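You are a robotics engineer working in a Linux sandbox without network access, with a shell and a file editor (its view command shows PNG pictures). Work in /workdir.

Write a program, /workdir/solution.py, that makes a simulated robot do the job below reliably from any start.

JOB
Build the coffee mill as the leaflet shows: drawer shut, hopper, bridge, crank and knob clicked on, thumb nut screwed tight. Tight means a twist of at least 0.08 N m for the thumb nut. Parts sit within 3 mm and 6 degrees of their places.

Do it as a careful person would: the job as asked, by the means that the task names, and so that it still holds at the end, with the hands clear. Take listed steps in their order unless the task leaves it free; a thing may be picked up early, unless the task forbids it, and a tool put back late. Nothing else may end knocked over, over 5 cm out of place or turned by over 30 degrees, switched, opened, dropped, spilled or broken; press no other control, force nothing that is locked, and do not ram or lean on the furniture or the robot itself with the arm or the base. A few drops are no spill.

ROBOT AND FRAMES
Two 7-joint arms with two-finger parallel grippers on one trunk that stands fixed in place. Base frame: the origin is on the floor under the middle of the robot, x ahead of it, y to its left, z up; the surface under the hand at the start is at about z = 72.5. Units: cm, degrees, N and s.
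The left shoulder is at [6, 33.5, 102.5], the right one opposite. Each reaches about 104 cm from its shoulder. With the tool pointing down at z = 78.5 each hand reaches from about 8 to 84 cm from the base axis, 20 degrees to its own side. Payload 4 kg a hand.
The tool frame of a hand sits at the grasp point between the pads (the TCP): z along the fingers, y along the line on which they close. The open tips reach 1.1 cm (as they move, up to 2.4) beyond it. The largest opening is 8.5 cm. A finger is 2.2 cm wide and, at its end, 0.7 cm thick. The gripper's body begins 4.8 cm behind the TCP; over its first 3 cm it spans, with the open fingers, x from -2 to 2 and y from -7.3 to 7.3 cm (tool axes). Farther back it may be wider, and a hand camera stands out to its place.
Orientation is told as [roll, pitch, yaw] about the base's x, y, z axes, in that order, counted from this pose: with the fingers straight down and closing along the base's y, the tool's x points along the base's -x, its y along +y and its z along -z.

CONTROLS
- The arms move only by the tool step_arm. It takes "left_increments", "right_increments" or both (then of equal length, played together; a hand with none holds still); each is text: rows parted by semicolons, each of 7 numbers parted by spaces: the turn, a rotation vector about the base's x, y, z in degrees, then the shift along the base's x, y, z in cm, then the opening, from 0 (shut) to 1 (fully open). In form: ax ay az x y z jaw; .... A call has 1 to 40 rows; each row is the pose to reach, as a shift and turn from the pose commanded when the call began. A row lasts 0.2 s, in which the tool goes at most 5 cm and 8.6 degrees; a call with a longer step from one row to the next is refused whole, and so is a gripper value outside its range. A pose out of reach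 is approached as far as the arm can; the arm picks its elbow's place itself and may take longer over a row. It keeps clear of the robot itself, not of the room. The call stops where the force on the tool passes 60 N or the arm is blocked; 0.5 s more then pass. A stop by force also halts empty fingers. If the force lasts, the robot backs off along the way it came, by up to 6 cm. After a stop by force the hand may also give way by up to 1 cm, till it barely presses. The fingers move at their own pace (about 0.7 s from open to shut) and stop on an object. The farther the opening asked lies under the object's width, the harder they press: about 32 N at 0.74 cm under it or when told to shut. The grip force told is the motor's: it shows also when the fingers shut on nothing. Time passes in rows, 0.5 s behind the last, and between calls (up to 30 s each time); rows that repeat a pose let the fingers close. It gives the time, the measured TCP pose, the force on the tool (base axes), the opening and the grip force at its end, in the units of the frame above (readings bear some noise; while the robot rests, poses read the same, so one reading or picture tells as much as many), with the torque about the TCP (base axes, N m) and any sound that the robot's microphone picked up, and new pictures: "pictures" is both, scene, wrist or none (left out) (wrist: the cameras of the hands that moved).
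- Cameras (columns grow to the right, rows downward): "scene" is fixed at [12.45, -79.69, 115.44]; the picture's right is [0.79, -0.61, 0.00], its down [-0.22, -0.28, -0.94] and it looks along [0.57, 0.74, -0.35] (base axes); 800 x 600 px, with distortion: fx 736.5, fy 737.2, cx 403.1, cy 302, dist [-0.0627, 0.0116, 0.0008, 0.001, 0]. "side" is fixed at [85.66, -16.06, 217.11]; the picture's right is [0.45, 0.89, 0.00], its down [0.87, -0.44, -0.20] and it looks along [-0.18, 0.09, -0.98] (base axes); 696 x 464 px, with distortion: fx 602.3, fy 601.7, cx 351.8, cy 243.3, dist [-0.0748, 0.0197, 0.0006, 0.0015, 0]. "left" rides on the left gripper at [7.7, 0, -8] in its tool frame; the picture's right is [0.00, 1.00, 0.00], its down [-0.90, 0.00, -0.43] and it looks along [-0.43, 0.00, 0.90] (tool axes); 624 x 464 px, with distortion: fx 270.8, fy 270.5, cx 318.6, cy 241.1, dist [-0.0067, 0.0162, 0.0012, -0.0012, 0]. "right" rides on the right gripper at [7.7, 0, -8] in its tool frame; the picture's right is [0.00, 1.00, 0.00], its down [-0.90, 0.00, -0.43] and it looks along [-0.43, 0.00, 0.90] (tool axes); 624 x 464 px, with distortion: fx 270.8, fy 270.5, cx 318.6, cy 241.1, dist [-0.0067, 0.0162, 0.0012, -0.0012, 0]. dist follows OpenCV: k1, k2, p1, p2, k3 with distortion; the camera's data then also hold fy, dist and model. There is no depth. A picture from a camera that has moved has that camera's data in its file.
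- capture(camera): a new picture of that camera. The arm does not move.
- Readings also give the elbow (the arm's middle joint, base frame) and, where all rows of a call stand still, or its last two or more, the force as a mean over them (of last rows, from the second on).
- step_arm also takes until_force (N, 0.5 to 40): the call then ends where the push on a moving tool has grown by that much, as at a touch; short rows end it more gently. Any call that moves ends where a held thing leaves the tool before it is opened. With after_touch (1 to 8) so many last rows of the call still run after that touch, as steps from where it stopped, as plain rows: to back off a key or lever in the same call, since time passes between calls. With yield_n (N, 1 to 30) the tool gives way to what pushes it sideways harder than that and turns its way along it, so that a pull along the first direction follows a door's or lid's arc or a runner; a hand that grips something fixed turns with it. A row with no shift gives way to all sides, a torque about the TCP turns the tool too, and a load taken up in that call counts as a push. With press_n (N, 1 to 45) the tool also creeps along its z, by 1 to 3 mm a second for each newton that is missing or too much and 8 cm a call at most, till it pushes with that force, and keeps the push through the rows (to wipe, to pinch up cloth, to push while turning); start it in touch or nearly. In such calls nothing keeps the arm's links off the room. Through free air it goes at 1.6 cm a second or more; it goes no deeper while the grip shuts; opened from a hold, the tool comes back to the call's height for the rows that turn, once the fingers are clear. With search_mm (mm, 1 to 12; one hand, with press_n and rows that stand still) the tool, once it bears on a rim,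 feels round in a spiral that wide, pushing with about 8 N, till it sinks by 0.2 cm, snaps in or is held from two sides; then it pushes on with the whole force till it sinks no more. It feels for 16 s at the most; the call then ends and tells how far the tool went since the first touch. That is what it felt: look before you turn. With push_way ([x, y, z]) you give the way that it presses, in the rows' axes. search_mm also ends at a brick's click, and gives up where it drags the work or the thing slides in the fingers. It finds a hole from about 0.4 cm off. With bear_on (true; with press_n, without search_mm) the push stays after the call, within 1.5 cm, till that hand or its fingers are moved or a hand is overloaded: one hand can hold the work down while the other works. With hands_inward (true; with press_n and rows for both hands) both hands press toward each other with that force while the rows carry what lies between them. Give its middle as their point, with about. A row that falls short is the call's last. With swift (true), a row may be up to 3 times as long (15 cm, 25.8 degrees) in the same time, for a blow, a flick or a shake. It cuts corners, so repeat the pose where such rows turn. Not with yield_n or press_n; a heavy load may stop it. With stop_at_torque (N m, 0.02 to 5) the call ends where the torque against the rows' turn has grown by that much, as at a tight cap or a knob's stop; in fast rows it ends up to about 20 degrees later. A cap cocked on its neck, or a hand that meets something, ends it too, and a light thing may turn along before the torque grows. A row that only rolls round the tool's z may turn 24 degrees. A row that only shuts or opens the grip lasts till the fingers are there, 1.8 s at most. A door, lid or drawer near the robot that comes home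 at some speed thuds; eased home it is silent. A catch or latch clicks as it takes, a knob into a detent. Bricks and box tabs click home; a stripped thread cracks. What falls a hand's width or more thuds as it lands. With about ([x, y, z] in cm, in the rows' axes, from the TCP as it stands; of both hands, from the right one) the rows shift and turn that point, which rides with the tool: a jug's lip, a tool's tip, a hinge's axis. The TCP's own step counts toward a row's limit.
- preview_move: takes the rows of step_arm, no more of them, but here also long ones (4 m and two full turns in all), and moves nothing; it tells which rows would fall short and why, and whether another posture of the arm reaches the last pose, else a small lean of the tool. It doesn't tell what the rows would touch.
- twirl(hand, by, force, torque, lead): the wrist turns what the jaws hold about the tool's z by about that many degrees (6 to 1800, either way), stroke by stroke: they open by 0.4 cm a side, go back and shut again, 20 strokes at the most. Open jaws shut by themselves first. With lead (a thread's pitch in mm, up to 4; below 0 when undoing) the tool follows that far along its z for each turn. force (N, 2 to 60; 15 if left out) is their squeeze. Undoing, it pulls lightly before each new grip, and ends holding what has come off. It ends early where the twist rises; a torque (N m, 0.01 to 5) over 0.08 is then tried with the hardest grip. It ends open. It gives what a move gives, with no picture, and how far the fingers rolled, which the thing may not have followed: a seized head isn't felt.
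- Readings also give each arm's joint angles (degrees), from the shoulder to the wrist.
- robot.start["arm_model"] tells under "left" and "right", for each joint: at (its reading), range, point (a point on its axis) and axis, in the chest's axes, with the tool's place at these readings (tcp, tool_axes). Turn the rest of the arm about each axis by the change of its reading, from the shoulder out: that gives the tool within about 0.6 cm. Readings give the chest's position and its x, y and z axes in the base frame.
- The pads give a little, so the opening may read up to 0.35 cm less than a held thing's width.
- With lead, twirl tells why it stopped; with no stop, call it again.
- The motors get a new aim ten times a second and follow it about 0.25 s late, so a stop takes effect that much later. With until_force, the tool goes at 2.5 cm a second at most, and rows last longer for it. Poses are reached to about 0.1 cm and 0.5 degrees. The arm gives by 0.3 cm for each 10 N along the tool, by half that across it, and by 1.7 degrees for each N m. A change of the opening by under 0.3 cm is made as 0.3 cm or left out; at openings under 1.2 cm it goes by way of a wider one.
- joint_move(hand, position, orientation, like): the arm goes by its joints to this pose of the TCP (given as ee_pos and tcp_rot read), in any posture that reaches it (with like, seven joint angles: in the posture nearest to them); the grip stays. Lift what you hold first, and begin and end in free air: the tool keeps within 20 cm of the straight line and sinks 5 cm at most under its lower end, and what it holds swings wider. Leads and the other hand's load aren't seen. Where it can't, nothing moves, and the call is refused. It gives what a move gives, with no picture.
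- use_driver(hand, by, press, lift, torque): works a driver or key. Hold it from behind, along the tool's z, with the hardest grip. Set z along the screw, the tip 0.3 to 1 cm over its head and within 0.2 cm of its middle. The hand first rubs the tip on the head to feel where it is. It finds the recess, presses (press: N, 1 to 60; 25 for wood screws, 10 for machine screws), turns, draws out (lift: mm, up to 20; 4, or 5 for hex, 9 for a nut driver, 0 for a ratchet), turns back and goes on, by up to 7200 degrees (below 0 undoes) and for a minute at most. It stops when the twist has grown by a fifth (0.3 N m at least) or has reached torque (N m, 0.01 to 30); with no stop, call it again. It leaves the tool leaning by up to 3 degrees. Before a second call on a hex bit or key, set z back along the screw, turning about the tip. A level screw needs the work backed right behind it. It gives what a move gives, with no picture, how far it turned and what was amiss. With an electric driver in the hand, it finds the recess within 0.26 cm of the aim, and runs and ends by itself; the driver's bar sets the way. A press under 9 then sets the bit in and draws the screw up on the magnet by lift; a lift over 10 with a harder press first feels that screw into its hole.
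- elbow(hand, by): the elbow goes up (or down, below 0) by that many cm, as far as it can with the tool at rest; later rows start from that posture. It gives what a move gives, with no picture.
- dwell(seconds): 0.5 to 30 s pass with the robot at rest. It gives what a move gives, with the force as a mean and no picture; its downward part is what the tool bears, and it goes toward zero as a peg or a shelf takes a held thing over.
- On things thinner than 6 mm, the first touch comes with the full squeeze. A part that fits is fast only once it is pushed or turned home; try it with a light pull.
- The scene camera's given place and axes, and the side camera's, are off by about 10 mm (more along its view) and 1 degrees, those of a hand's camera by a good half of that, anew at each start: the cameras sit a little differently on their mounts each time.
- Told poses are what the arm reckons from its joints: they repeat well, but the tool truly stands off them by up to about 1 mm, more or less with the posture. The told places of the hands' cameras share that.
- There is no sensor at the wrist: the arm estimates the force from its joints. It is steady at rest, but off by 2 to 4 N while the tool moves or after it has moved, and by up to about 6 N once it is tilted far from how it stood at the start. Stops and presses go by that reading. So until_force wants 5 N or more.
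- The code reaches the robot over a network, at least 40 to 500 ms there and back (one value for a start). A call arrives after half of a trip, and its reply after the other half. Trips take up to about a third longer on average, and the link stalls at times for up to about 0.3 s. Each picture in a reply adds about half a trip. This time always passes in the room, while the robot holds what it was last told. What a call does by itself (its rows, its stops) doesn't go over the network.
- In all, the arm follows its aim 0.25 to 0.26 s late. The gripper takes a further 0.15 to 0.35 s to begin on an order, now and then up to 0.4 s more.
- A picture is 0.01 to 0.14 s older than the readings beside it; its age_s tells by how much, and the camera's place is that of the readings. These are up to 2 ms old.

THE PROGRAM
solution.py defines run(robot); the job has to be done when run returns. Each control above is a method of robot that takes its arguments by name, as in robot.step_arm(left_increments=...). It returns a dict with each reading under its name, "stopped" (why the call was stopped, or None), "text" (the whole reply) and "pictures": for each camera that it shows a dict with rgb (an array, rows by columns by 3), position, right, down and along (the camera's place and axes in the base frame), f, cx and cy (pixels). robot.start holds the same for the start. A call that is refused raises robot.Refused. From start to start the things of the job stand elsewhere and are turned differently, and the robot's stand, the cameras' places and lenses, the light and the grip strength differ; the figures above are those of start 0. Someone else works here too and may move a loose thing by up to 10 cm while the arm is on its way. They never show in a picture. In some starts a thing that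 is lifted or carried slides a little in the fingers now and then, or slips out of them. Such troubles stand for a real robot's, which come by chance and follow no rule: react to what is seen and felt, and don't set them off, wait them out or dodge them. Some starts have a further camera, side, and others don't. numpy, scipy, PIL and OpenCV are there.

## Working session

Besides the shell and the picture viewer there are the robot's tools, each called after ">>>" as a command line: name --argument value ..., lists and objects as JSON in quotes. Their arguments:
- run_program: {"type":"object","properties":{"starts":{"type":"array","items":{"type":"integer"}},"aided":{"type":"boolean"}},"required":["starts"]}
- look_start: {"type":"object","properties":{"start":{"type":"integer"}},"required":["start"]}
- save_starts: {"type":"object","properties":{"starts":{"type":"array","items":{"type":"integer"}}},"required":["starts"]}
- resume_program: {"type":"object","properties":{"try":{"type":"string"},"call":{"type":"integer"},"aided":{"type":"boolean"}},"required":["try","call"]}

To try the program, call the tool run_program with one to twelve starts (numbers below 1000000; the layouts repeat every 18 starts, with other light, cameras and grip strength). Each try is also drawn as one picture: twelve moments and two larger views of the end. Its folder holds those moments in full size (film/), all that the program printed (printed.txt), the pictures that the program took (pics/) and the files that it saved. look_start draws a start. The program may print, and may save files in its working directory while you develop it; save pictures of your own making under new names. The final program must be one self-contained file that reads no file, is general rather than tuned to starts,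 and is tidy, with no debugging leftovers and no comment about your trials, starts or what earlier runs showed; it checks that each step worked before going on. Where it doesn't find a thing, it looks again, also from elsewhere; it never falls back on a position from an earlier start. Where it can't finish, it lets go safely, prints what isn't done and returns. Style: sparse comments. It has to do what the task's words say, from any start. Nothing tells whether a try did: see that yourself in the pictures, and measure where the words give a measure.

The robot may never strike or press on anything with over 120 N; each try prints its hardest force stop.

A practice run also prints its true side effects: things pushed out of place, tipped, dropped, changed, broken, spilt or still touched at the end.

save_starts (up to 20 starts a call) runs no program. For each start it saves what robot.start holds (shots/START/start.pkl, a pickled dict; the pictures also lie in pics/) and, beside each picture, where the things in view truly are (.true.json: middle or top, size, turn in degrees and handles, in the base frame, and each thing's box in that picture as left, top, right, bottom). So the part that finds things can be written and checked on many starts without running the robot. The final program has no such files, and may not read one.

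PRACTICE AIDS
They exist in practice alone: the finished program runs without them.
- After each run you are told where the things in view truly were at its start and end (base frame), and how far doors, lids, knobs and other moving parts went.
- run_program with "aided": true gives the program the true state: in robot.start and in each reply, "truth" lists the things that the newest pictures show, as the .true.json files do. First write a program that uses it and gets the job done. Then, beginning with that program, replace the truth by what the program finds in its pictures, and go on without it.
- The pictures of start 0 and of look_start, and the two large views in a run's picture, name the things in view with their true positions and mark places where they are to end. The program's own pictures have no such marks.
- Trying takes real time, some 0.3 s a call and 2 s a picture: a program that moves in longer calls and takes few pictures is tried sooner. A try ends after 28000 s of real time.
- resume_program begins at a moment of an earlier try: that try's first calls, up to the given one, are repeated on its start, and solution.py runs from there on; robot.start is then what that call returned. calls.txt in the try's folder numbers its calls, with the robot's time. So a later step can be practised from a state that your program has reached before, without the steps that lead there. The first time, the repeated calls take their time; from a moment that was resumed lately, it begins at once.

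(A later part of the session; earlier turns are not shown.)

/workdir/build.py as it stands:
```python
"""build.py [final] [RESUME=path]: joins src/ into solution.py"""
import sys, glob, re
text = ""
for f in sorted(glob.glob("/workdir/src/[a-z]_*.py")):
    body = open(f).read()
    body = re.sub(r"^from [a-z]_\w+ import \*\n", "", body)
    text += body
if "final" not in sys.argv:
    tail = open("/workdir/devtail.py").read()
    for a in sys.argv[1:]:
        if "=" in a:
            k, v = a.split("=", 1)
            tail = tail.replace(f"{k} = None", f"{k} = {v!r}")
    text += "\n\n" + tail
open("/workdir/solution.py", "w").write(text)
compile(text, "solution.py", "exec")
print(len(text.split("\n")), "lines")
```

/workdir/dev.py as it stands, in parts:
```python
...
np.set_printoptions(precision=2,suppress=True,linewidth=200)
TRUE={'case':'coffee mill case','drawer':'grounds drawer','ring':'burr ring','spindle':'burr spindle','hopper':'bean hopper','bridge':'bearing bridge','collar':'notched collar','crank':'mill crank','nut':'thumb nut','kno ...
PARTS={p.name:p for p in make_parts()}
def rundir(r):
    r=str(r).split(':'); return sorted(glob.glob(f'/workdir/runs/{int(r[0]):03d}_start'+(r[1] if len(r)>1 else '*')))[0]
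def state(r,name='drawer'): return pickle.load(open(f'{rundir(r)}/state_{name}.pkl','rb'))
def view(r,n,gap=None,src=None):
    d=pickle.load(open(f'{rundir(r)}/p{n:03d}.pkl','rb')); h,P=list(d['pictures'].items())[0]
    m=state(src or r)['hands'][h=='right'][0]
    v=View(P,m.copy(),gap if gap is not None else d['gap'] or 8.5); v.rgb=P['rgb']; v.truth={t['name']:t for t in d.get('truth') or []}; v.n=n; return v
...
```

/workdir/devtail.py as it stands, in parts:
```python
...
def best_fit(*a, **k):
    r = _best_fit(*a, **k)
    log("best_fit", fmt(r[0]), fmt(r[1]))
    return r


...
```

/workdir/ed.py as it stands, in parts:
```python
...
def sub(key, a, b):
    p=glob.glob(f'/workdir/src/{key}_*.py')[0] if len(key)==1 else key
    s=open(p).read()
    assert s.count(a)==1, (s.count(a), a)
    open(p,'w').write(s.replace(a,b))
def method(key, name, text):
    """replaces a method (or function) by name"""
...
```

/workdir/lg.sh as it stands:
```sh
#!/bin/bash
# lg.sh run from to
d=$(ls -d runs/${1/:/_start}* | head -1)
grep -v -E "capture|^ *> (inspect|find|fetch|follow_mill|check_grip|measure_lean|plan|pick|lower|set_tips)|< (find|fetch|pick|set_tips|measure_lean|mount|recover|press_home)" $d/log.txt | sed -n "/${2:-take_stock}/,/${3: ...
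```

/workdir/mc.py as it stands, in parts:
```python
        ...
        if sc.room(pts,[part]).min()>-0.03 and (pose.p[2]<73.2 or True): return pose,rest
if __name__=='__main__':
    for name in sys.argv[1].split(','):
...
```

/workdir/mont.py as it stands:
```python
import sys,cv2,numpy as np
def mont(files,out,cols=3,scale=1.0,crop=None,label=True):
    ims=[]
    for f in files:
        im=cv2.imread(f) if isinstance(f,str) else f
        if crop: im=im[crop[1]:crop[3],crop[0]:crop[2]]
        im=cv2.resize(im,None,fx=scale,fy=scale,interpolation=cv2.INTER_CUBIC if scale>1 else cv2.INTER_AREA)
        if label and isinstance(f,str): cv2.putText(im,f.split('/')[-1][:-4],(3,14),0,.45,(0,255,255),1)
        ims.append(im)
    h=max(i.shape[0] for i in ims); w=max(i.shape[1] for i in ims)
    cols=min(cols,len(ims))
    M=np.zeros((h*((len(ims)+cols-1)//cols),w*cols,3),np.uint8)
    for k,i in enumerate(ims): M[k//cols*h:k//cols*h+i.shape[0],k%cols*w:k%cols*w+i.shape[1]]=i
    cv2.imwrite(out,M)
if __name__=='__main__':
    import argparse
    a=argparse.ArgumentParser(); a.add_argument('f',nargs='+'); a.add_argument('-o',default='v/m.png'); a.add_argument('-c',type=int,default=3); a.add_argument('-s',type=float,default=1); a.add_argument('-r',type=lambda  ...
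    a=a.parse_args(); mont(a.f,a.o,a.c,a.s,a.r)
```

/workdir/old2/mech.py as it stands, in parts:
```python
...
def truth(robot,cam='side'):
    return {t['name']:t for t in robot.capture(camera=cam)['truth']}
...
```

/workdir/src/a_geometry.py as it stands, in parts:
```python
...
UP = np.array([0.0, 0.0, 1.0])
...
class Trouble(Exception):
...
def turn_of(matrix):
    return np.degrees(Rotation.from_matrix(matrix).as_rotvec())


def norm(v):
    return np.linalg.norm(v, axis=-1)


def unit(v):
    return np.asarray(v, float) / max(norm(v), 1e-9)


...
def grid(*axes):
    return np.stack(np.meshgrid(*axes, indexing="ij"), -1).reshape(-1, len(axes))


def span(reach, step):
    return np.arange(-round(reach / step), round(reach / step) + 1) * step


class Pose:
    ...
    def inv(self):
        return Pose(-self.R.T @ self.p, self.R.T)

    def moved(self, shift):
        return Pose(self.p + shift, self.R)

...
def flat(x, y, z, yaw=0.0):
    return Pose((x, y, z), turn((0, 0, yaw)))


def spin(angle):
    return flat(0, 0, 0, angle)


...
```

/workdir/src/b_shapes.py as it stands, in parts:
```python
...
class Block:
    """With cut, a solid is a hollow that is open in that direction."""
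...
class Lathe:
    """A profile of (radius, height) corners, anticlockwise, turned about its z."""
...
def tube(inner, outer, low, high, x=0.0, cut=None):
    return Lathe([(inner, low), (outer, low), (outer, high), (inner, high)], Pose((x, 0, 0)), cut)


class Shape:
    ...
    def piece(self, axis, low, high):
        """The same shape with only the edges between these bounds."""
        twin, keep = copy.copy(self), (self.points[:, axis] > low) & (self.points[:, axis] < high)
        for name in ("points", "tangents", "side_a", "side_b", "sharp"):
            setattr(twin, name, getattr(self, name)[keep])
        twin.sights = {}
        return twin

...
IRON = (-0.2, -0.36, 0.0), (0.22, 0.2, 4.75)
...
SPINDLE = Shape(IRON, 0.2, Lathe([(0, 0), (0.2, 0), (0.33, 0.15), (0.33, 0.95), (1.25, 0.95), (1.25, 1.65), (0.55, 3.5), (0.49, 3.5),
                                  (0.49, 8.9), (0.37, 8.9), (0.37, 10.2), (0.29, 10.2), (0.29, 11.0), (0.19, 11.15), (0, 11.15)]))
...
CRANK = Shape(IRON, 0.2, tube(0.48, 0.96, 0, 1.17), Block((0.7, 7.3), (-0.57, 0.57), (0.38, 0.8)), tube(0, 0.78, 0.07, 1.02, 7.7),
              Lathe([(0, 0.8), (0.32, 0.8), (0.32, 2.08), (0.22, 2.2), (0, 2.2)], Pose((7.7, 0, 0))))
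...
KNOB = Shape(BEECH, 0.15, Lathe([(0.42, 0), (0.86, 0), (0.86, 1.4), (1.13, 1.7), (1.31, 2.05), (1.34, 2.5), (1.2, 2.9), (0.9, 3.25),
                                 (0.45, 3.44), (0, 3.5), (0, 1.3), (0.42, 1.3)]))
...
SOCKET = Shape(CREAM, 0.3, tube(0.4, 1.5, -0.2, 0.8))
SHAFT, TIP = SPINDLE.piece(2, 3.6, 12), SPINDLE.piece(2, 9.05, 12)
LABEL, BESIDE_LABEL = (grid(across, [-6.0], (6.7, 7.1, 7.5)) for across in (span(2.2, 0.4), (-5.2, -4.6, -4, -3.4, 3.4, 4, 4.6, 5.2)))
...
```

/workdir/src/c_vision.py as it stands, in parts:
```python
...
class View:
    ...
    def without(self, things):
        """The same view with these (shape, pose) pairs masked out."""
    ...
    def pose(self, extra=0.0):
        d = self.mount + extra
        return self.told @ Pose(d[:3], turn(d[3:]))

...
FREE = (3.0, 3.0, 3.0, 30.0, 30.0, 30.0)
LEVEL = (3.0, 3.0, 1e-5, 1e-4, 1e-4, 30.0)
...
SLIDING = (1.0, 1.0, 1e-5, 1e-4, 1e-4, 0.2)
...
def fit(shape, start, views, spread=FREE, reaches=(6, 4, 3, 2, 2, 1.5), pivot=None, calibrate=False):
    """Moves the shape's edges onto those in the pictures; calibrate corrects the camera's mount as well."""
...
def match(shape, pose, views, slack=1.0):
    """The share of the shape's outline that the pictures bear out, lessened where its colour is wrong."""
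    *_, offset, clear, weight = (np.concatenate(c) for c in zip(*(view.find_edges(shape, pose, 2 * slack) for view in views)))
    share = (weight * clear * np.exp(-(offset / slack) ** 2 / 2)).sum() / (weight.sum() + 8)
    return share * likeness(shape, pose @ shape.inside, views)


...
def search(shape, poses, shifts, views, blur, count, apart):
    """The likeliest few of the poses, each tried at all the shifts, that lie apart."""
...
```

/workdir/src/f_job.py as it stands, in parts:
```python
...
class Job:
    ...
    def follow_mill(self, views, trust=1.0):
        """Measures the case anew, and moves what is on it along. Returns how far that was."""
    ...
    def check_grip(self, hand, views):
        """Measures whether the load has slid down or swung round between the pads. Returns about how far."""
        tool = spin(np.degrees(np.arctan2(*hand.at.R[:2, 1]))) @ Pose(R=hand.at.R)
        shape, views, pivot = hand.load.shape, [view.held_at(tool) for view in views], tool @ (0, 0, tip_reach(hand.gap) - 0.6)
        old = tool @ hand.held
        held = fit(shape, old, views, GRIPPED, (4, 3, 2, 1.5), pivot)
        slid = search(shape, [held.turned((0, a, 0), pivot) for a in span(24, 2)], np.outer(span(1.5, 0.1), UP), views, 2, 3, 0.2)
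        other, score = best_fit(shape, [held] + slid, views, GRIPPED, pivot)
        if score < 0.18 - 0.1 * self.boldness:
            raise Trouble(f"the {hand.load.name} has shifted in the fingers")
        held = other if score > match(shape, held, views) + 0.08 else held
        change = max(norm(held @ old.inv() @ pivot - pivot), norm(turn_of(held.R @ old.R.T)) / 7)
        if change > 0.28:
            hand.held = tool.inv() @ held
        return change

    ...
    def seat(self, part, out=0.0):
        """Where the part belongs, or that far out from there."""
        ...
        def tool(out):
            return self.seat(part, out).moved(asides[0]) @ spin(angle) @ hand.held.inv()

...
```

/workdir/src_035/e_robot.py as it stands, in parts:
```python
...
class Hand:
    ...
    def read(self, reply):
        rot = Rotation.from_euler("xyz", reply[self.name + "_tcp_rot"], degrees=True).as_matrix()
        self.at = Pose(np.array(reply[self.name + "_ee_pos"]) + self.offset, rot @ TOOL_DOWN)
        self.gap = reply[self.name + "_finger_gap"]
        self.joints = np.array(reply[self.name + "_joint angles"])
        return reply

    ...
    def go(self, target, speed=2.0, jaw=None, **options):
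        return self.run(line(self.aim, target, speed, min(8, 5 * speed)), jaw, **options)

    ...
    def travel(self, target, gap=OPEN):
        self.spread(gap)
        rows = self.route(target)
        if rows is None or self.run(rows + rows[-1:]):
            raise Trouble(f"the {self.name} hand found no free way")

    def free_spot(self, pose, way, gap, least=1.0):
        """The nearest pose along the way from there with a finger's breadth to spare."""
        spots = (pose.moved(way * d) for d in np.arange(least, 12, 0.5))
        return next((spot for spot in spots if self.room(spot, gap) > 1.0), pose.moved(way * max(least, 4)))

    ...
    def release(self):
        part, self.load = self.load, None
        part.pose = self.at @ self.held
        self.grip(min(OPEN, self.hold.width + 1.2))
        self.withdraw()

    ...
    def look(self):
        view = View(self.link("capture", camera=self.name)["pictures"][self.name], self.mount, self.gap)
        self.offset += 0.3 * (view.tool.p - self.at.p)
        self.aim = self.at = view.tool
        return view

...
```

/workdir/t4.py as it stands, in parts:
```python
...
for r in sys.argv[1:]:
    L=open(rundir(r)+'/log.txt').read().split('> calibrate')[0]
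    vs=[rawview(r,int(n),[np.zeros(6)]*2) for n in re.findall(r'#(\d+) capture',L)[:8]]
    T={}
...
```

View /workdir/v/m.png

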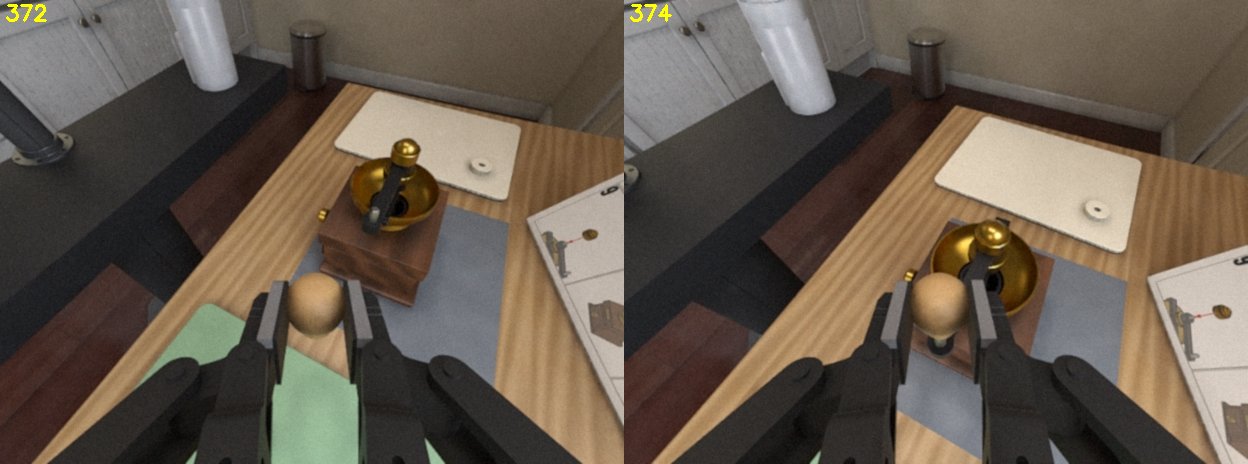

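```bash
cd /workdir && cat > an_knob.py <<'E'
from dev import *
import re
def cases(r):
    log=open(rundir(r)+'/log.txt').read(); log=log[log.index('STATE knob'):]
    for m in re.finditer(r'> check_grip right \[V(\d+) V(\d+)\]',log):
        yield int(m[1]),int(m[2])
if __name__=='__main__':
    v=view('37:77',374,src='37:77')
    for k in ('mill crank','crank knob','thumb nut'): print(v.truth[k])
    print(CRANK.middle,KNOB.middle)
    for r in ('37:75','37:76','37:77','37:90'): print(r,list(cases(r)))
E
python an_knob.py
```

```text
{'name': 'mill crank', 'centre': [52.9, 1.9, 88.0], 'size': [9.6, 1.9, 2.2], 'yaw': -92.0, 'tilt': 0, 'foot_top_z': [86.9, 89.2]}
{'name': 'crank knob', 'centre': [52.7, -1.8, 92.3], 'size': [2.8, 2.8, 3.5], 'yaw': -44.0, 'tilt': 0, 'foot_top_z': [90.5, 94.0]}
{'name': 'thumb nut', 'centre': [53.1, 5.7, 89.1], 'size': [2.5, 2.5, 1.8], 'yaw': 131.0, 'tilt': 0, 'foot_top_z': [88.2, 90.0]}
[3.76 0.   1.1 ] [0.   0.   1.75]
37:75 [(408, 410), (415, 417), (422, 424), (429, 431), (436, 438), (440, 442), (480, 482), (487, 489), (494, 496), (501, 503), (508, 510)]
37:76 [(467, 469), (474, 476)]
37:77 [(372, 374), (379, 381), (386, 388), (393, 395), (400, 402), (407, 409), (433, 435), (440, 442), (447, 449), (454, 456)]
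37:90 [(363, 365), (370, 372), (377, 379), (384, 386), (391, 393), (398, 400), (424, 426)]
```

```bash
cd /workdir && cat > t1.py <<'E'
from an_knob import *
TIPP=CRANK.piece(0,5.5,9)
for r in ('37:75','37:76','37:77','37:90'):
    log=open(rundir(r)+'/log.txt').read()
    for a,b in cases(r):
        va,vb=view(r,a),view(r,b)
        tk,tc=vb.truth['crank knob'],vb.truth['mill crank']
        crank=flat(0,0,0,tc['yaw']); crank=Pose(np.array(tc['centre'])-crank@CRANK.middle,crank.R); crank.p[2]=72.5+14.35
        knob=Pose(np.array(tk['centre'])-KNOB.middle)
        true=(knob.p-crank@(7.7,0,0))[:2]
        held=vb.tool.inv()@knob
        XY=(0.5,0.5,1e-5,1e-4,1e-4,1e-4)
        k=fit(KNOB,knob,[vb],XY,(4,3,2,1.5,1.5))
        m=[v.without([(KNOB,v.tool@held)]) for v in (va,vb)]
        c1=fit(CRANK,crank,m,LEVEL,(4,3,2,1.5,1.5))
        c2=fit(TIPP,crank,m[1:],XY,(4,3,2,1.5,1.5))
        c3=fit(TIPP,crank,m,XY,(4,3,2,1.5,1.5))
        nxt=log[log.index(f'[V{a} V{b}]'):]; res=re.search(r'< lower (\w+)',nxt)[1]
        stop=re.search(r"until_force', 7\)\] t=\S+ \[([^\]]*)\]",nxt)[1]; stop=np.array(eval(stop))
        d=(stop-vb.tool.p)[:2]
        print(r,b,'tilt %.0f'%vb.tool.tilt,res[0],'true',true+d,'| crank',(k.p-c1@(7.7,0,0))[:2]+d,'tip1',(k.p-c2@(7.7,0,0))[:2]+d,'tip2',(k.p-c3@(7.7,0,0))[:2]+d,'m %.2f %.2f %.2f'%(match(KNOB,k,[vb]),match(CRANK,c1,m),match(TIPP,c2,m[1:])),'ktilt',tk['tilt'],'kerr',(k.p-knob.p)[:2])
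E
OMP_NUM_THREADS=1 python t1.py
```

```text
37:75 410 tilt 90 F true [-0.32  0.52] | crank [-0.4   0.88] tip1 [-0.22  0.79] tip2 [-0.32  0.87] m 0.55 0.30 0.23 ktilt 1 kerr [ 0.2  -0.11]
37:75 417 tilt 90 F true [-0.4   0.55] | crank [-0.41  0.57] tip1 [-0.23  0.65] tip2 [-0.41  0.57] m 0.51 0.30 0.23 ktilt 2 kerr [ 0.16 -0.02]
37:75 424 tilt 90 F true [-0.55  0.8 ] | crank [-0.48  0.84] tip1 [-0.47  0.81] tip2 [-0.48  0.84] m 0.54 0.27 0.30 ktilt 3 kerr [ 0.21 -0.1 ]
37:75 431 tilt 90 F true [-0.55  0.46] | crank [-0.53  0.46] tip1 [-0.52  0.41] tip2 [-0.52  0.45] m 0.47 0.28 0.32 ktilt 7 kerr [ 0.15 -0.12]
37:75 438 tilt 85 T true [-0.6   1.28] | crank [-0.59  1.41] tip1 [-0.58  1.31] tip2 [-0.59  1.4 ] m 0.49 0.22 0.22 ktilt 2 kerr [ 0.15 -0.04]
37:75 442 tilt 85 T true [-0.6   1.36] | crank [-0.57  1.25] tip1 [-0.53  1.23] tip2 [-0.55  1.24] m 0.48 0.23 0.25 ktilt 2 kerr [ 0.19 -0.17]
37:75 482 tilt 105 F true [-0.27 -0.01] | crank [-0.29  0.1 ] tip1 [-0.27  0.1 ] tip2 [-0.29  0.1 ] m 0.26 0.35 0.54 ktilt 4 kerr [0.17 0.16]
37:75 489 tilt 99 F true [-0.33  0.12] | crank [-0.3  0.2] tip1 [-0.28  0.2 ] tip2 [-0.3  0.2] m 0.48 0.32 0.52 ktilt 3 kerr [0.19 0.14]
37:75 496 tilt 99 F true [-0.39  0.26] | crank [-0.35  0.43] tip1 [-0.34  0.42] tip2 [-0.35  0.43] m 0.45 0.34 0.54 ktilt 3 kerr [0.24 0.22]
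37:75 503 tilt 100 F true [-0.38  0.07] | crank [-0.4   0.11] tip1 [-0.37  0.11] tip2 [-0.4   0.11] m 0.43 0.31 0.50 ktilt 2 kerr [0.16 0.08]
37:75 510 tilt 100 T true [-0.2  -0.12] | crank [-0.12  0.  ] tip1 [-0.11  0.  ] tip2 [-0.12  0.01] m 0.40 0.33 0.53 ktilt 2 kerr [0.24 0.17]
37:76 469 tilt 90 F true [-0.21  0.15] | crank [-0.14  0.17] tip1 [-0.12  0.17] tip2 [-0.14  0.17] m 0.39 0.46 0.54 ktilt 2 kerr [0.07 0.07]
37:76 476 tilt 90 T true [-0.31 -0.04] | crank [-0.26 -0.05] tip1 [-0.26 -0.05] tip2 [-0.26 -0.05] m 0.42 0.45 0.53 ktilt 2 kerr [0.11 0.06]
37:77 374 tilt 120 F true [-0.02 -0.05] | crank [-0.14  0.03] tip1 [-0.11  0.  ] tip2 [-0.12  0.03] m 0.49 0.34 0.33 ktilt 0 kerr [0.04 0.14]
37:77 381 tilt 121 F true [-0.28  0.  ] | crank [-0.23  0.15] tip1 [-0.2  0.1] tip2 [-0.23  0.14] m 0.49 0.34 0.36 ktilt 1 kerr [0.1  0.14]
37:77 388 tilt 121 F true [-0.33  0.14] | crank [-0.35  0.33] tip1 [-0.31  0.25] tip2 [-0.35  0.32] m 0.51 0.34 0.36 ktilt 2 kerr [0.09 0.15]
37:77 395 tilt 121 F true [-0.46  0.07] | crank [-0.48  0.15] tip1 [-0.44  0.11] tip2 [-0.48  0.16] m 0.50 0.33 0.36 ktilt 1 kerr [0.05 0.14]
37:77 402 tilt 121 F true [-0.18 -0.08] | crank [-0.21  0.12] tip1 [-0.13  0.02] tip2 [-0.2   0.16] m 0.50 0.31 0.33 ktilt 1 kerr [0.1  0.21]
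37:77 409 tilt 121 F true [-0.21  0.12] | crank [-0.26  0.22] tip1 [-0.21  0.14] tip2 [-0.26  0.23] m 0.49 0.33 0.36 ktilt 1 kerr [0.07 0.12]
37:77 435 tilt 120 F true [-0.35  0.02] | crank [-0.39  0.11] tip1 [-0.32  0.06] tip2 [-0.39  0.15] m 0.49 0.32 0.32 ktilt 1 kerr [0.1  0.13]
37:77 442 tilt 120 F true [-0.23 -0.04] | crank [-0.27  0.03] tip1 [-0.26 -0.02] tip2 [-0.27  0.  ] m 0.50 0.32 0.27 ktilt 0 kerr [0.09 0.13]
37:77 449 tilt 120 F true [-0.17  0.22] | crank [-0.25  0.31] tip1 [-0.2   0.23] tip2 [-0.25  0.33] m 0.50 0.34 0.39 ktilt 2 kerr [0.1  0.13]
37:77 456 tilt 120 T true [-0.32 -0.13] | crank [-0.36 -0.04] tip1 [-0.34 -0.08] tip2 [-0.36 -0.05] m 0.50 0.32 0.31 ktilt 2 kerr [0.03 0.14]
37:90 365 tilt 105 F true [0.01 0.26] | crank [0.09 0.23] tip1 [0.1  0.22] tip2 [0.1  0.22] m 0.45 0.31 0.51 ktilt 3 kerr [ 0.03 -0.15]
37:90 372 tilt 105 F true [0.08 0.28] | crank [0.08 0.33] tip1 [0.09 0.33] tip2 [0.08 0.33] m 0.42 0.29 0.58 ktilt 3 kerr [-0.01 -0.08]
37:90 379 tilt 105 F true [0.04 0.37] | crank [0.05 0.46] tip1 [0.05 0.46] tip2 [0.05 0.46] m 0.40 0.31 0.50 ktilt 3 kerr [ 0.01 -0.04]
37:90 386 tilt 105 F true [-0.16  0.22] | crank [-0.09  0.25] tip1 [-0.08  0.24] tip2 [-0.09  0.24] m 0.43 0.29 0.53 ktilt 3 kerr [ 0.   -0.12]
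37:90 393 tilt 105 F true [0.05 0.2 ] | crank [0.1  0.26] tip1 [0.11 0.25] tip2 [0.1  0.26] m 0.43 0.33 0.54 ktilt 3 kerr [ 0.04 -0.1 ]
37:90 400 tilt 105 F true [-0.03  0.33] | crank [0.02 0.45] tip1 [0.03 0.43] tip2 [0.02 0.44] m 0.40 0.31 0.52 ktilt 5 kerr [ 0.05 -0.06]
37:90 426 tilt 105 T true [-0.03  0.  ] | crank [0.03 0.07] tip1 [0.04 0.06] tip2 [0.03 0.07] m 0.47 0.32 0.56 ktilt 3 kerr [ 0.05 -0.07]
```

```bash
cd /workdir && cat > t1.py <<'E'
from an_knob import *
TIPP=CRANK.piece(0,5.5,9)
for r in ('37:75','37:76','37:77','37:90'):
    log=open(rundir(r)+'/log.txt').read()
    print(r,'offsets',[h[1] for h in state(r,'knob')['hands']])
    for a,b in cases(r):
        va,vb=view(r,a),view(r,b)
        tk,tc=vb.truth['crank knob'],vb.truth['mill crank']
        crank=flat(0,0,0,tc['yaw']); crank=Pose(np.array(tc['centre'])-crank@CRANK.middle,crank.R); crank.p[2]=72.5+14.35
        knob=Pose(np.array(tk['centre'])-KNOB.middle)
        true=(knob.p-crank@(7.7,0,0))[:2]
        held=vb.tool.inv()@knob
        XY=(0.5,0.5,1e-5,1e-4,1e-4,1e-4)
        k=fit(KNOB,knob,[vb],XY,(4,3,2,1.5,1.5))
        m=[v.without([(KNOB,v.tool@held)]) for v in (va,vb)]
        c2=fit(TIPP,crank,m[1:],XY,(4,3,2,1.5,1.5))
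        nxt=log[log.index(f'[V{a} V{b}]'):]; res=re.search(r'< lower (\w+)',nxt)[1]
        stop=re.search(r"until_force', 7\)\] t=\S+ \[([^\]]*)\]",nxt)[1]; stop=np.array(eval(stop))
        hov=np.array(eval(re.search(r"#%d step_arm .*? t=\S+ \[([^\]]*)\]"%(b-1),log)[1]))
        d=(stop-hov)
        print(r,b,'tilt %.0f'%vb.tool.tilt,res[0],'true',true+d[:2],'seen',(k.p-c2@(7.7,0,0))[:2]+d[:2],'bottom z %.2f'%(knob.p[2]+d[2]),'view-read',vb.tool.p-hov,'crank',tc['centre'],tc['yaw'],tc['tilt'])
E
OMP_NUM_THREADS=1 python t1.py
```

```text
37:75 offsets [array([0.02, 0.07, 0.05]), array([ 0.15,  0.  , -0.03])]
37:75 410 tilt 90 F true [-0.17  0.59] seen [-0.08  0.86] bottom z 89.09 view-read [0.15 0.07 0.1 ] crank [55.5, -15.5, 88.0] -92.0 0
37:75 417 tilt 90 F true [-0.26  0.59] seen [-0.09  0.69] bottom z 89.06 view-read [ 0.14  0.03 -0.  ] crank [55.5, -15.5, 88.0] -91.0 1
37:75 424 tilt 90 F true [-0.4   0.82] seen [-0.32  0.83] bottom z 88.98 view-read [0.15 0.02 0.02] crank [55.6, -15.5, 88.0] -91.0 1
37:75 431 tilt 90 F true [-0.42  0.48] seen [-0.39  0.43] bottom z 88.82 view-read [0.13 0.02 0.03] crank [55.6, -15.5, 88.0] -91.0 1
37:75 438 tilt 85 T true [-0.47  1.32] seen [-0.45  1.35] bottom z 87.86 view-read [0.13 0.04 0.03] crank [55.6, -15.5, 88.0] -91.0 1
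37:75 442 tilt 85 T true [-0.46  1.36] seen [-0.4   1.23] bottom z 87.80 view-read [ 0.13 -0.    0.02] crank [55.6, -15.5, 88.0] -91.0 1
37:75 482 tilt 105 F true [-0.08  0.04] seen [-0.08  0.15] bottom z 88.82 view-read [ 0.19  0.05 -0.03] crank [55.6, -15.5, 88.0] -90.0 1
37:75 489 tilt 99 F true [-0.19  0.16] seen [-0.14  0.23] bottom z 89.14 view-read [0.14 0.04 0.02] crank [55.6, -15.5, 88.0] -90.0 1
37:75 496 tilt 99 F true [-0.22  0.3 ] seen [-0.18  0.47] bottom z 89.03 view-read [ 0.17  0.04 -0.04] crank [55.6, -15.5, 88.0] -90.0 1
37:75 503 tilt 100 F true [-0.23  0.1 ] seen [-0.22  0.14] bottom z 89.02 view-read [ 0.15  0.03 -0.05] crank [55.6, -15.5, 88.0] -90.0 1
37:75 510 tilt 100 T true [-0.02 -0.07] seen [0.07 0.05] bottom z 87.94 view-read [0.18 0.05 0.01] crank [55.6, -15.5, 88.0] -90.0 1
37:76 offsets [array([0.  , 0.07, 0.04]), array([ 0.14, -0.  , -0.03])]
37:76 469 tilt 90 F true [-0.11  0.17] seen [-0.02  0.18] bottom z 88.99 view-read [0.1  0.01 0.01] crank [51.2, -14.5, 88.1] -92.0 0
37:76 476 tilt 90 T true [-0.18 -0.02] seen [-0.13 -0.03] bottom z 88.08 view-read [ 0.13  0.02 -0.02] crank [51.2, -14.5, 88.0] -92.0 0
37:77 offsets [array([-0.05,  0.04,  0.05]), array([ 0.11,  0.12, -0.03])]
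37:77 374 tilt 120 F true [0.06 0.13] seen [-0.03  0.17] bottom z 88.95 view-read [ 0.08  0.17 -0.02] crank [52.9, 1.9, 88.0] -92.0 0
37:77 381 tilt 121 F true [-0.15  0.12] seen [-0.07  0.22] bottom z 89.07 view-read [ 0.13  0.12 -0.01] crank [53.0, 1.9, 88.0] -91.0 1
37:77 388 tilt 121 F true [-0.22  0.31] seen [-0.2   0.42] bottom z 88.99 view-read [ 0.11  0.17 -0.  ] crank [53.0, 1.9, 88.0] -91.0 1
37:77 395 tilt 121 F true [-0.37  0.21] seen [-0.35  0.25] bottom z 88.99 view-read [ 0.09  0.14 -0.02] crank [53.0, 1.8, 88.0] -90.0 1
37:77 402 tilt 121 F true [-0.06  0.09] seen [-0.01  0.19] bottom z 88.64 view-read [0.12 0.17 0.02] crank [53.0, 1.8, 88.0] -90.0 1
37:77 409 tilt 121 F true [-0.13  0.26] seen [-0.13  0.27] bottom z 89.03 view-read [ 0.08  0.14 -0.02] crank [53.0, 1.8, 88.0] -91.0 1
37:77 435 tilt 120 F true [-0.24  0.14] seen [-0.21  0.18] bottom z 89.05 view-read [ 0.11  0.12 -0.02] crank [53.0, 1.8, 88.0] -90.0 1
37:77 442 tilt 120 F true [-0.12  0.09] seen [-0.15  0.11] bottom z 88.97 view-read [ 0.11  0.13 -0.01] crank [53.0, 1.8, 88.0] -90.0 1
37:77 449 tilt 120 F true [-0.06  0.36] seen [-0.1   0.36] bottom z 88.99 view-read [ 0.11  0.14 -0.01] crank [52.9, 1.8, 88.0] -91.0 1
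37:77 456 tilt 120 T true [-0.23  0.03] seen [-0.25  0.08] bottom z 88.00 view-read [ 0.09  0.16 -0.01] crank [53.0, 1.8, 88.0] -91.0 1
37:90 offsets [array([0.04, 0.01, 0.02]), array([ 0.  , -0.12, -0.04])]
37:90 365 tilt 105 F true [-0.01  0.14] seen [0.08 0.1 ] bottom z 89.08 view-read [-0.02 -0.12 -0.04] crank [62.5, -4.5, 88.0] -91.0 0
37:90 372 tilt 105 F true [0.07 0.18] seen [0.07 0.23] bottom z 89.01 view-read [-0.01 -0.1  -0.01] crank [62.5, -4.5, 88.0] -91.0 1
37:90 379 tilt 105 F true [0.06 0.27] seen [0.07 0.35] bottom z 89.09 view-read [ 0.02 -0.1  -0.01] crank [62.5, -4.5, 88.0] -91.0 1
37:90 386 tilt 105 F true [-0.16  0.16] seen [-0.07  0.18] bottom z 89.05 view-read [ 0.   -0.06 -0.01] crank [62.5, -4.5, 88.0] -90.0 1
37:90 393 tilt 105 F true [0.07 0.09] seen [0.13 0.14] bottom z 89.08 view-read [ 0.02 -0.11 -0.01] crank [62.5, -4.5, 88.0] -90.0 1
37:90 400 tilt 105 F true [-0.01  0.2 ] seen [0.05 0.3 ] bottom z 89.02 view-read [ 0.02 -0.13 -0.02] crank [62.5, -4.5, 88.0] -90.0 1
37:90 426 tilt 105 T true [-0.03 -0.1 ] seen [ 0.03 -0.04] bottom z 87.97 view-read [-0.   -0.1  -0.01] crank [62.5, -4.5, 88.0] -90.0 1
```

```bash
cd /workdir && ./lg.sh 037:75 "STATE nut" "lower False" 170 | grep -E "measure|turn_crank|follow|calib|best_fit|STATE|twirl|inspect" | tail -32; cat > t2.py <<'E'
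from dev import *
import re
def crank(d):
    return Shape(IRON, 0.2, tube(0.48, 0.96, 0, 1.17), Block((0.7, d-0.4), (-0.57, 0.57), (0.38, 0.8)), tube(0, 0.78, 0.07, 1.02, d),
              Lathe([(0, 0.8), (0.32, 0.8), (0.32, 2.08), (0.22, 2.2), (0, 2.2)], Pose((d, 0, 0))))
ds=(7.6,7.7,7.75,7.8,7.85,7.9,8.0); shapes=[crank(d) for d in ds]
for r in ('37:75','37:76','37:77','37:90'):
    log=open(rundir(r)+'/log.txt').read(); log=log[log.index('STATE crank'):]
    seg=log[:log.index('< inspect')]; ns=[int(n) for n in re.findall(r'#(\d+) capture',seg)][-2:]
    m=re.search(r'< inspect \[<(\S+) (\S+) (\S+) y(\S+) t(\S+)>',log); x,y,z,yaw,t=map(float,m.groups())
    vs=[view(r,n) for n in ns]
    out=[]
    for s in shapes:
        p=fit(s,flat(x,y,z,yaw),vs,LEVEL if t<1 else FREE,(4,3,2,1.5,1.5)); out.append(match(s,p,vs,0.6))
    print(r,t,np.round(out,3)*100)
E
OMP_NUM_THREADS=1 python t2.py
```

```text
 > measure right nut
 best_fit <55.83 -11.54 72.50 y-89.1 t0.0> 0.60
 < follow_mill 0.06 case <55.82 -11.54 72.50 y-89.1 t0.0>
 best_fit <55.81 -11.67 88.78 y-93.0 t0.0> 0.49
 < measure 0.64 pose <55.81 -11.67 88.78 y-93.0 t0.0> seat <55.77 -11.63 88.15 y-89.1 t0.0> ERR [0.21 0.03 -0.02] tilt 0/1
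 > turn_crank left -90 15
 > measure left crank
 best_fit <55.68 -11.53 72.50 y-89.4 t0.0> 0.65
 < follow_mill 0.17 case <55.68 -11.53 72.50 y-89.4 t0.0>
 best_fit <55.70 -11.61 86.96 y-89.8 t0.6> 0.50
 < measure 0.13 pose <55.70 -11.61 86.96 y-89.8 t0.6> seat <55.64 -11.65 86.85 y-89.4 t0.0> ERR [0.01 0.11 0.02] tilt 1/1
 < turn_crank
 #380 twirl left [('by' 720) ('force' 15) ('torque' 0.15) ('lead' 1.0)] [55.69 -11.55 90.9] [0.3 0.2 59.5] F [0.5 0.6 1.3] gap 3.52 fingers rolled: 720.0
 #381 twirl left [('by' 720) ('force' 15) ('torque' 0.15) ('lead' 1.0)] [55.63 -11.53 90.73] [0.1 -0.5 59.4] F [0.3 -0.4 1.6] gap 3.52 fingers rolled: 720.0
 #382 twirl left [('by' 720) ('force' 15) ('torque' 0.15) ('lead' 1.0)] [55.7 -11.58 90.58] [-0.2 -0.9 59.6] F [0.1 0.3 0.9] gap 3.52 fingers rolled: 720.0
 #383 twirl left [('by' 720) ('force' 15) ('torque' 0.15) ('lead' 1.0)] [55.71 -11.58 90.6] [0.1 -0.8 51.7] F [0.8 -0.2 0.0] gap 3.55 STOP the twist at the wrist rose to 
 > measure right nut
 best_fit <55.83 -11.51 72.50 y-89.1 t0.0> 0.61
 < follow_mill 0.17 case <55.83 -11.51 72.50 y-89.1 t0.0>
 best_fit <55.82 -11.56 88.32 y-71.5 t0.1> 0.49
 < measure 0.18 pose <55.82 -11.56 88.32 y-71.5 t0.1> seat <55.84 -11.61 88.15 y-89.1 t0.0> ERR [0.22 0.14 0.12] tilt 0/0
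 > measure right crank
 best_fit <55.86 -11.54 72.50 y-89.2 t0.0> 0.60
 < follow_mill 0.05 case <55.86 -11.53 72.50 y-89.2 t0.0>
 best_fit <55.83 -11.60 86.97 y-91.5 t0.1> 0.43
 < measure 0.13 pose <55.83 -11.60 86.97 y-91.5 t0.1> seat <55.81 -11.66 86.85 y-89.2 t0.0> ERR [0.23 0.14 0.06] tilt 0/0
STATE knob at call 396
 best_fit <61.86 -25.22 74.36 y105.3 t98.7> 0.56
 < inspect [<61.86 -25.22 74.36 y105.3 t98.7> 0.56] pose <62.03 -25.11 73.38 y120.9 t78.1>
 best_fit <2.11 -0.00 -2.29 y-30.0 t1.1> 0.56
 best_fit <55.54 -11.19 72.50 y-88.8 t0.0> 0.41
 < follow_mill 0.52 case <55.54 -11.19 72.50 y-88.8 t0.0>
37:75 0.0 [46.  52.2 52.1 49.7 45.5 43.  40.6]
37:76 6.3 [55.8 61.1 61.1 59.  56.8 54.8 50.9]
37:77 6.9 [53.2 59.9 60.1 57.7 53.4 49.8 48. ]
37:90 0.0 [54.  61.5 61.6 59.2 55.1 52.1 49.2]
```

```bash
cd /workdir && cat ed.py && cat > t.py <<'E'
from ed import *
sub('b','SHAFT, TIP = SPINDLE.piece(2, 3.6, 12), SPINDLE.piece(2, 9.05, 12)','SHAFT, TIP, PIN = SPINDLE.piece(2, 3.6, 12), SPINDLE.piece(2, 9.05, 12), CRANK.piece(0, 5.5, 9)')
sub('f','''        change = max(norm(held @ old.inv() @ pivot - pivot), norm(turn_of(held.R @ old.R.T)) / 7)
        if change > 0.28:''','''        shown = np.cross(held @ old.inv() @ pivot - pivot, unit(pivot - views[0].told.p))
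        change = max(1.4 * norm(shown), norm(turn_of(held.R @ old.R.T)) / 7)
        if change > 0.28:''')
method('f','insert','''    def sight_pin(self, knob, views, unmasked):
        """How far the held knob has to go aside, judged from where it and the crank's pin show in the same picture."""
        crank = flat(*self.crank.pose.p[:2], self.seat(self.crank).p[2], self.crank.pose.yaw)
        starts = search(PIN, [crank], grid(span(1, 0.1), span(1, 0.1), [0]), views, 2, 3, 0.2)
        seen, score = best_fit(PIN, starts + [crank], views, SLIDING)
        return (seen.p - crank.p - fit(KNOB, knob, [unmasked], SLIDING).p + knob.p) * (score > 0.2)

    def insert(self, hand, part, angle):
        def tool(out):
            return self.seat(part, out).moved(aside) @ spin(angle) @ hand.held.inv()

        aside, above, misses = np.zeros(3), part.entry + 1.5, 0
        for _ in range(6):
            hand.travel(hand.free_spot(tool(above).moved(np.array([0, 10 * hand.side, 0])), UP, hand.gap, 0))
            views = [hand.look()]
            hand.travel(tool(above))
            views.append(hand.look())
            slid = self.check_grip(hand, views)
            masked = [view.without([(part.shape, view.tool @ hand.held)]) for view in views]
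            if max(slid, self.follow_mill(masked, 0.5 * (hand.at.tilt > 140))) > 0.8:
                continue
            aside = np.array([0, (0, 0, -0.13, 0.13, -0.26, 0.26)[misses], 0])
            if part is self.knob:
                aside += self.sight_pin(hand.at @ hand.held, masked, views[-1])
            if (self.slide_in if part is self.drawer else self.lower)(hand, part, tool):
                hand.release()
                return self.mill.append(part)
            hand.go(tool(above), 0.6)
            misses += 1
        raise Trouble(f"the {part.name} does not go in")
''')
E
python t.py && python build.py RESUME=/workdir/runs/037_start77/state_knob.pkl && grep -h "STATE knob" runs/037_start*/log.txt
```

```text
import glob
def sub(key, a, b):
    p=glob.glob(f'/workdir/src/{key}_*.py')[0] if len(key)==1 else key
    s=open(p).read()
    assert s.count(a)==1, (s.count(a), a)
    open(p,'w').write(s.replace(a,b))
def method(key, name, text):
    """replaces a method (or function) by name"""
    import re
    p=glob.glob(f'/workdir/src/{key}_*.py')[0]
    s=open(p).read()
    m=list(re.finditer(rf'^( *)def {name}\(', s, re.M)); assert len(m)==1,(name,len(m))
    m=m[0]; ind=m.group(1)
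    end=re.search(rf'\n\n+(?= {{0,{len(ind)}}}\S)', s[m.start():])
    stop=m.start()+end.start() if end else len(s.rstrip('\n'))
    open(p,'w').write(s[:m.start()]+text.strip('\n')+s[stop:])
1666 lines
STATE knob at call 396
STATE knob at call 455
STATE knob at call 360
STATE knob at call 351
```

>>> resume_program --try "037_start77" --call 360 --aided true

```text
start 77: the program ran to its end; ended at 840 s after 14 calls; force stops 0; side effects: mill knob is still touched; picture: runs/038_start77/film.png
truly, at the start (base frame, cm): coffee mill case middle [56.8, 5.4, 76.6], turned 89.0 degrees; grounds drawer middle [40.0, 29.8, 75.5], turned -69.0 degrees; burr ring middle [55.9, 32.2, 74.8], turned -162.0 degrees; burr spindle middle [63.8, 27.8, 79.1], turned -93.0 degrees; notched collar middle [54.5, -28.6, 73.7], turned 159.0 degrees; bean hopper middle [60.0, -10.4, 75.2], turned -168.0 degrees; bearing bridge middle [63.3, 20.3, 73.5], turned -179.0 degrees; mill crank middle [43.1, -9.4, 74.1], turned 140.0 degrees; thumb nut middle [63.7, -32.3, 74.2], turned 175.0 degrees; crank knob middle [41.4, -29.1, 74.5], turned -138.0 degrees; green prep board middle [51.2, -21.9, 72.9], turned -92.0 degrees; cream prep board middle [54.0, 33.8, 73.4], turned -93.0 degrees; yellow beaker middle [63.5, -45.0, 76.9], turned -90.0 degrees; green beaker middle [73.0, -40.5, 76.9], turned -90.0 degrees
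truly, at the end (base frame, cm): coffee mill case middle [53.3, 5.7, 76.6], turned -89.0 degrees; grounds drawer middle [50.6, 5.7, 75.9], turned -89.0 degrees; burr ring middle [53.0, 5.7, 80.2], turned -160.0 degrees; burr spindle middle [53.1, 5.7, 83.5], turned -98.0 degrees; notched collar middle [53.0, 5.7, 86.5], turned 124.0 degrees; bean hopper middle [53.0, 5.7, 82.7], turned 131.0 degrees; bearing bridge middle [53.0, 5.7, 85.1], turned -89.0 degrees; mill crank middle [52.9, 1.9, 88.0], turned -92.0 degrees; thumb nut middle [53.1, 5.7, 89.1], turned 131.0 degrees; crank knob middle [52.8, -1.9, 92.3], turned -53.0 degrees; green prep board middle [51.2, -21.9, 72.9], turned -92.0 degrees; coffee mill leaflet middle [87.7, 3.5, 85.8], turned -70.0 degrees; cream prep board middle [54.0, 33.8, 73.4], turned -93.0 degrees
ck (most recent call last):
  File "solution.py", line 1660, in run
    job.build()
    ~~~~~~~~~^^
  File "solution.py", line 1460, in build
    if not self.persist(self.mount, part):
           ~~~~~~~~~~~~^^^^^^^^^^^^^^^^^^
  File "solution.py", line 1445, in persist
    step(*args)
    ~~~~^^^^^^^
  File "solution.py", line 1635, in _saving
    return _mount(self, part)
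  File "solution.py", line 1561, in wrapped
    r = f(self, *a, **k)
  File "solution.py", line 1407, in mount
    hand = self.use(self.fetch(part) if part not in self.mill else self.left if part.side > 0 else self.right)
                    ~~~~~~~~~~^^^^^^
  File "solution.py", line 1561, in wrapped
    r = f(self, *a, **k)
  File "solution.py", line 1308, in fetch
    self.insert(hand, part, place.yaw - self.seat(part).yaw)
    ~~~~~~~~~~~^^^^^^^^^^^^^^^^^^^^^^^^^^^^^^^^^^^^^^^^^^^^^
  File "solution.py", line 1561, in wrapped
    r = f(self, *a, **k)
  File "solution.py", line 1285, in insert
    aside += self.sight_pin(hand.at @ hand.held, masked, views[-1])
numpy._core._exceptions._UFuncOutputCastingError: Cannot cast ufunc 'add' output from dtype('float64') to dtype('int64') with casting rule 'same_kind'

calls 374 t 840.1 cpu 3
```

```bash
cd /workdir && python - <<'E'
from ed import *
sub('f','aside = np.array([0, (0, 0, -0.13, 0.13, -0.26, 0.26)[misses], 0])','aside = np.array([0.0, (0, 0, -0.13, 0.13, -0.26, 0.26)[misses], 0])')
E
python build.py RESUME=/workdir/runs/037_start77/state_knob.pkl
```

```text
1666 lines
```

>>> resume_program --try "037_start77" --call 360 --aided true

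```text
start 77: the program ran to its end; ended at 884 s after 40 calls; force stops 0; side effects: none; picture: runs/039_start77/film.png
truly, at the start (base frame, cm): coffee mill case middle [56.8, 5.4, 76.6], turned 89.0 degrees; grounds drawer middle [40.0, 29.8, 75.5], turned -69.0 degrees; burr ring middle [55.9, 32.2, 74.8], turned -162.0 degrees; burr spindle middle [63.8, 27.8, 79.1], turned -93.0 degrees; notched collar middle [54.5, -28.6, 73.7], turned 159.0 degrees; bean hopper middle [60.0, -10.4, 75.2], turned -168.0 degrees; bearing bridge middle [63.3, 20.3, 73.5], turned -179.0 degrees; mill crank middle [43.1, -9.4, 74.1], turned 140.0 degrees; thumb nut middle [63.7, -32.3, 74.2], turned 175.0 degrees; crank knob middle [41.4, -29.1, 74.5], turned -138.0 degrees; green prep board middle [51.2, -21.9, 72.9], turned -92.0 degrees; cream prep board middle [54.0, 33.8, 73.4], turned -93.0 degrees; yellow beaker middle [63.5, -45.0, 76.9], turned -90.0 degrees; green beaker middle [73.0, -40.5, 76.9], turned -90.0 degrees
truly, at the end (base frame, cm): coffee mill case middle [53.3, 5.7, 76.6], turned -89.0 degrees; grounds drawer middle [50.6, 5.7, 75.9], turned -89.0 degrees; burr ring middle [53.0, 5.7, 80.2], turned -160.0 degrees; burr spindle middle [53.0, 5.7, 83.5], turned -96.0 degrees; notched collar middle [53.0, 5.7, 86.5], turned 124.0 degrees; bean hopper middle [53.0, 5.7, 82.7], turned 131.0 degrees; bearing bridge middle [53.0, 5.7, 85.1], turned -89.0 degrees; mill crank middle [53.0, 1.8, 88.0], turned -90.0 degrees; thumb nut middle [53.0, 5.6, 89.1], turned 132.0 degrees; crank knob middle [53.0, -2.2, 89.6], turned -48.0 degrees; cream prep board middle [54.0, 33.8, 73.4], turned -93.0 degrees; yellow beaker middle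 [63.5, -45.0, 76.9], turned -90.0 degrees; green prep board middle [51.2, -21.9, 72.9], turned -92.0 degrees; yellow beaker lid middle [62.5, -55.5, 73.5], turned -90.0 degrees
The coffee mill is built.
calls 400 t 883.8 cpu 5
```

```bash
cd /workdir && cat > kn.sh <<'E'
#!/bin/bash
./lg.sh $1 "STATE knob" XXXX 170 | grep -E "check_grip|uf' 7|lower|! |press_n|< measure|< sight|< follow_mill 0.[3-9]|< plan" | cut -c1-150 | head -${2:-30}
E
chmod +x kn.sh; ./kn.sh 039:77; python build.py RESUME=/workdir/runs/037_start90/state_knob.pkl
```

```text
 < plan [right knob H2.68 <-1.27 0.00 3.04 y180.0 t120.0> <52.91 -1.91 88.35 y110.7 t0.0>] pose <39.96 -28.35 74.20 y-16.6 t77.0>
 < check_grip 0.10 CG knob moved [0.0 0.0 0.0] turned [0.0 0.0 0.0] ERR [0.17 -0.01 0.1] tilt 0/1 NOM [0.17 -0.01 0.1] tilt 0/1
 < sight_pin [0.08 -0.17 -0.0]
 #376 right 10 [('uf' 7)] [53.39 -3.47 91.1] [0.0 60.1 -69.2] F [0.4 -1.5 6.7] gap 2.62 
 < lower True pose <39.96 -28.35 74.20 y-16.6 t77.0>
 < measure 0.25 pose <53.00 -2.05 88.11 y-95.0 t0.3> seat <52.91 -1.93 87.90 y-89.3 t0.0> ERR [0.1 0.14 0.15] tilt 0/1
 #387 right 7 [('press_n' 18)] [53.11 -2.2 93.64] [0.8 0.1 -80.0] F [-0.8 -3.0 16.6] gap 0.0 heard: snap
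 < measure 0.22 pose <53.03 -2.07 88.01 y-91.2 t0.3> seat <52.89 -1.94 87.90 y-89.3 t0.0> ERR [0.04 0.13 0.15] tilt 0/1
 < measure 0.07 pose <53.15 5.84 86.87 y-90.7 t0.2> seat <53.21 5.81 86.85 y-89.3 t0.0> ERR [0.1 0.28 -0.02] tilt 0/1
1666 lines
```

>>> resume_program --try "037_start90" --call 351 --aided true

```text
start 90: the program ran to its end; ended at 893 s after 40 calls; force stops 0; side effects: none; picture: runs/040_start90/film.png
truly, at the start (base frame, cm): coffee mill case middle [58.5, -5.7, 76.6], turned 171.0 degrees; grounds drawer middle [53.7, 24.0, 75.5], turned -74.0 degrees; burr ring middle [70.0, 35.1, 74.5], turned -121.0 degrees; burr spindle middle [72.8, 17.2, 79.1], turned -91.0 degrees; notched collar middle [78.0, -41.5, 72.9], turned -75.0 degrees; bean hopper middle [75.0, -22.3, 75.3], turned -28.0 degrees; bearing bridge middle [72.8, 26.4, 74.3], turned -20.0 degrees; mill crank middle [51.0, -31.3, 74.4], turned 162.0 degrees; thumb nut middle [52.5, -40.1, 73.8], turned -23.0 degrees; crank knob middle [79.8, -34.6, 73.7], turned 26.0 degrees; cream prep board middle [62.9, 22.9, 73.4], turned -91.0 degrees; green prep board middle [61.5, -29.9, 72.9], turned -104.0 degrees
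truly, at the end (base frame, cm): coffee mill case middle [62.9, -0.6, 76.6], turned -90.0 degrees; grounds drawer middle [60.2, -0.7, 75.9], turned -90.0 degrees; burr ring middle [62.6, -0.6, 80.2], turned -123.0 degrees; burr spindle middle [62.6, -0.6, 83.5], turned -53.0 degrees; notched collar middle [62.6, -0.6, 86.5], turned -49.0 degrees; bean hopper middle [62.6, -0.6, 82.7], turned 26.0 degrees; bearing bridge middle [62.6, -0.6, 85.1], turned -89.0 degrees; mill crank middle [62.6, -4.5, 88.0], turned -90.0 degrees; thumb nut middle [62.6, -0.7, 89.1], turned -2.0 degrees; crank knob middle [62.6, -8.5, 89.6], turned 73.0 degrees; green prep board middle [61.5, -29.9, 72.9], turned -104.0 degrees
The coffee mill is built.
calls 391 t 892.8 cpu 5
```

```bash
cd /workdir && ./kn.sh 040:90; python build.py RESUME=/workdir/runs/037_start75/state_knob.pkl
```

```text
 < plan [right knob H2.68 <-1.23 -0.33 3.04 y-165.0 t120.0> <62.44 -8.48 88.35 y90.6 t0.0>] pose <80.01 -36.34 73.49 y82.7 t80.2>
 < check_grip 0.14 CG knob moved [0.0 0.0 0.0] turned [0.0 0.0 0.0] ERR [-0.0 -0.18 0.0] tilt 0/1 NOM [-0.0 -0.18 0.0] tilt 0/1
 < sight_pin [0.05 -0.21 -0.0]
 #367 right 10 [('uf' 7)] [62.89 -9.83 91.02] [0.1 60.0 -74.4] F [0.4 -1.6 5.6] gap 2.69 
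 < lower True pose <80.01 -36.34 73.49 y82.7 t80.2>
 < measure 0.22 pose <62.49 -8.66 88.10 y-95.5 t0.3> seat <62.42 -8.58 87.90 y-89.5 t0.0> ERR [-0.0 -0.17 0.14] tilt 0/1
 #378 right 7 [('press_n' 18)] [62.65 -8.53 93.67] [0.7 0.4 -95.4] F [-1.1 -1.7 16.7] gap 0.0 heard: snap
 < measure 0.18 pose <62.55 -8.68 87.95 y-91.3 t0.2> seat <62.42 -8.57 87.90 y-89.6 t0.0> ERR [-0.04 -0.18 0.09] tilt 0/1
 < measure 0.12 pose <62.52 -0.86 86.90 y-89.9 t0.2> seat <62.57 -0.77 86.85 y-89.4 t0.0> ERR [-0.07 -0.13 -0.01] tilt 0/1
1666 lines
```

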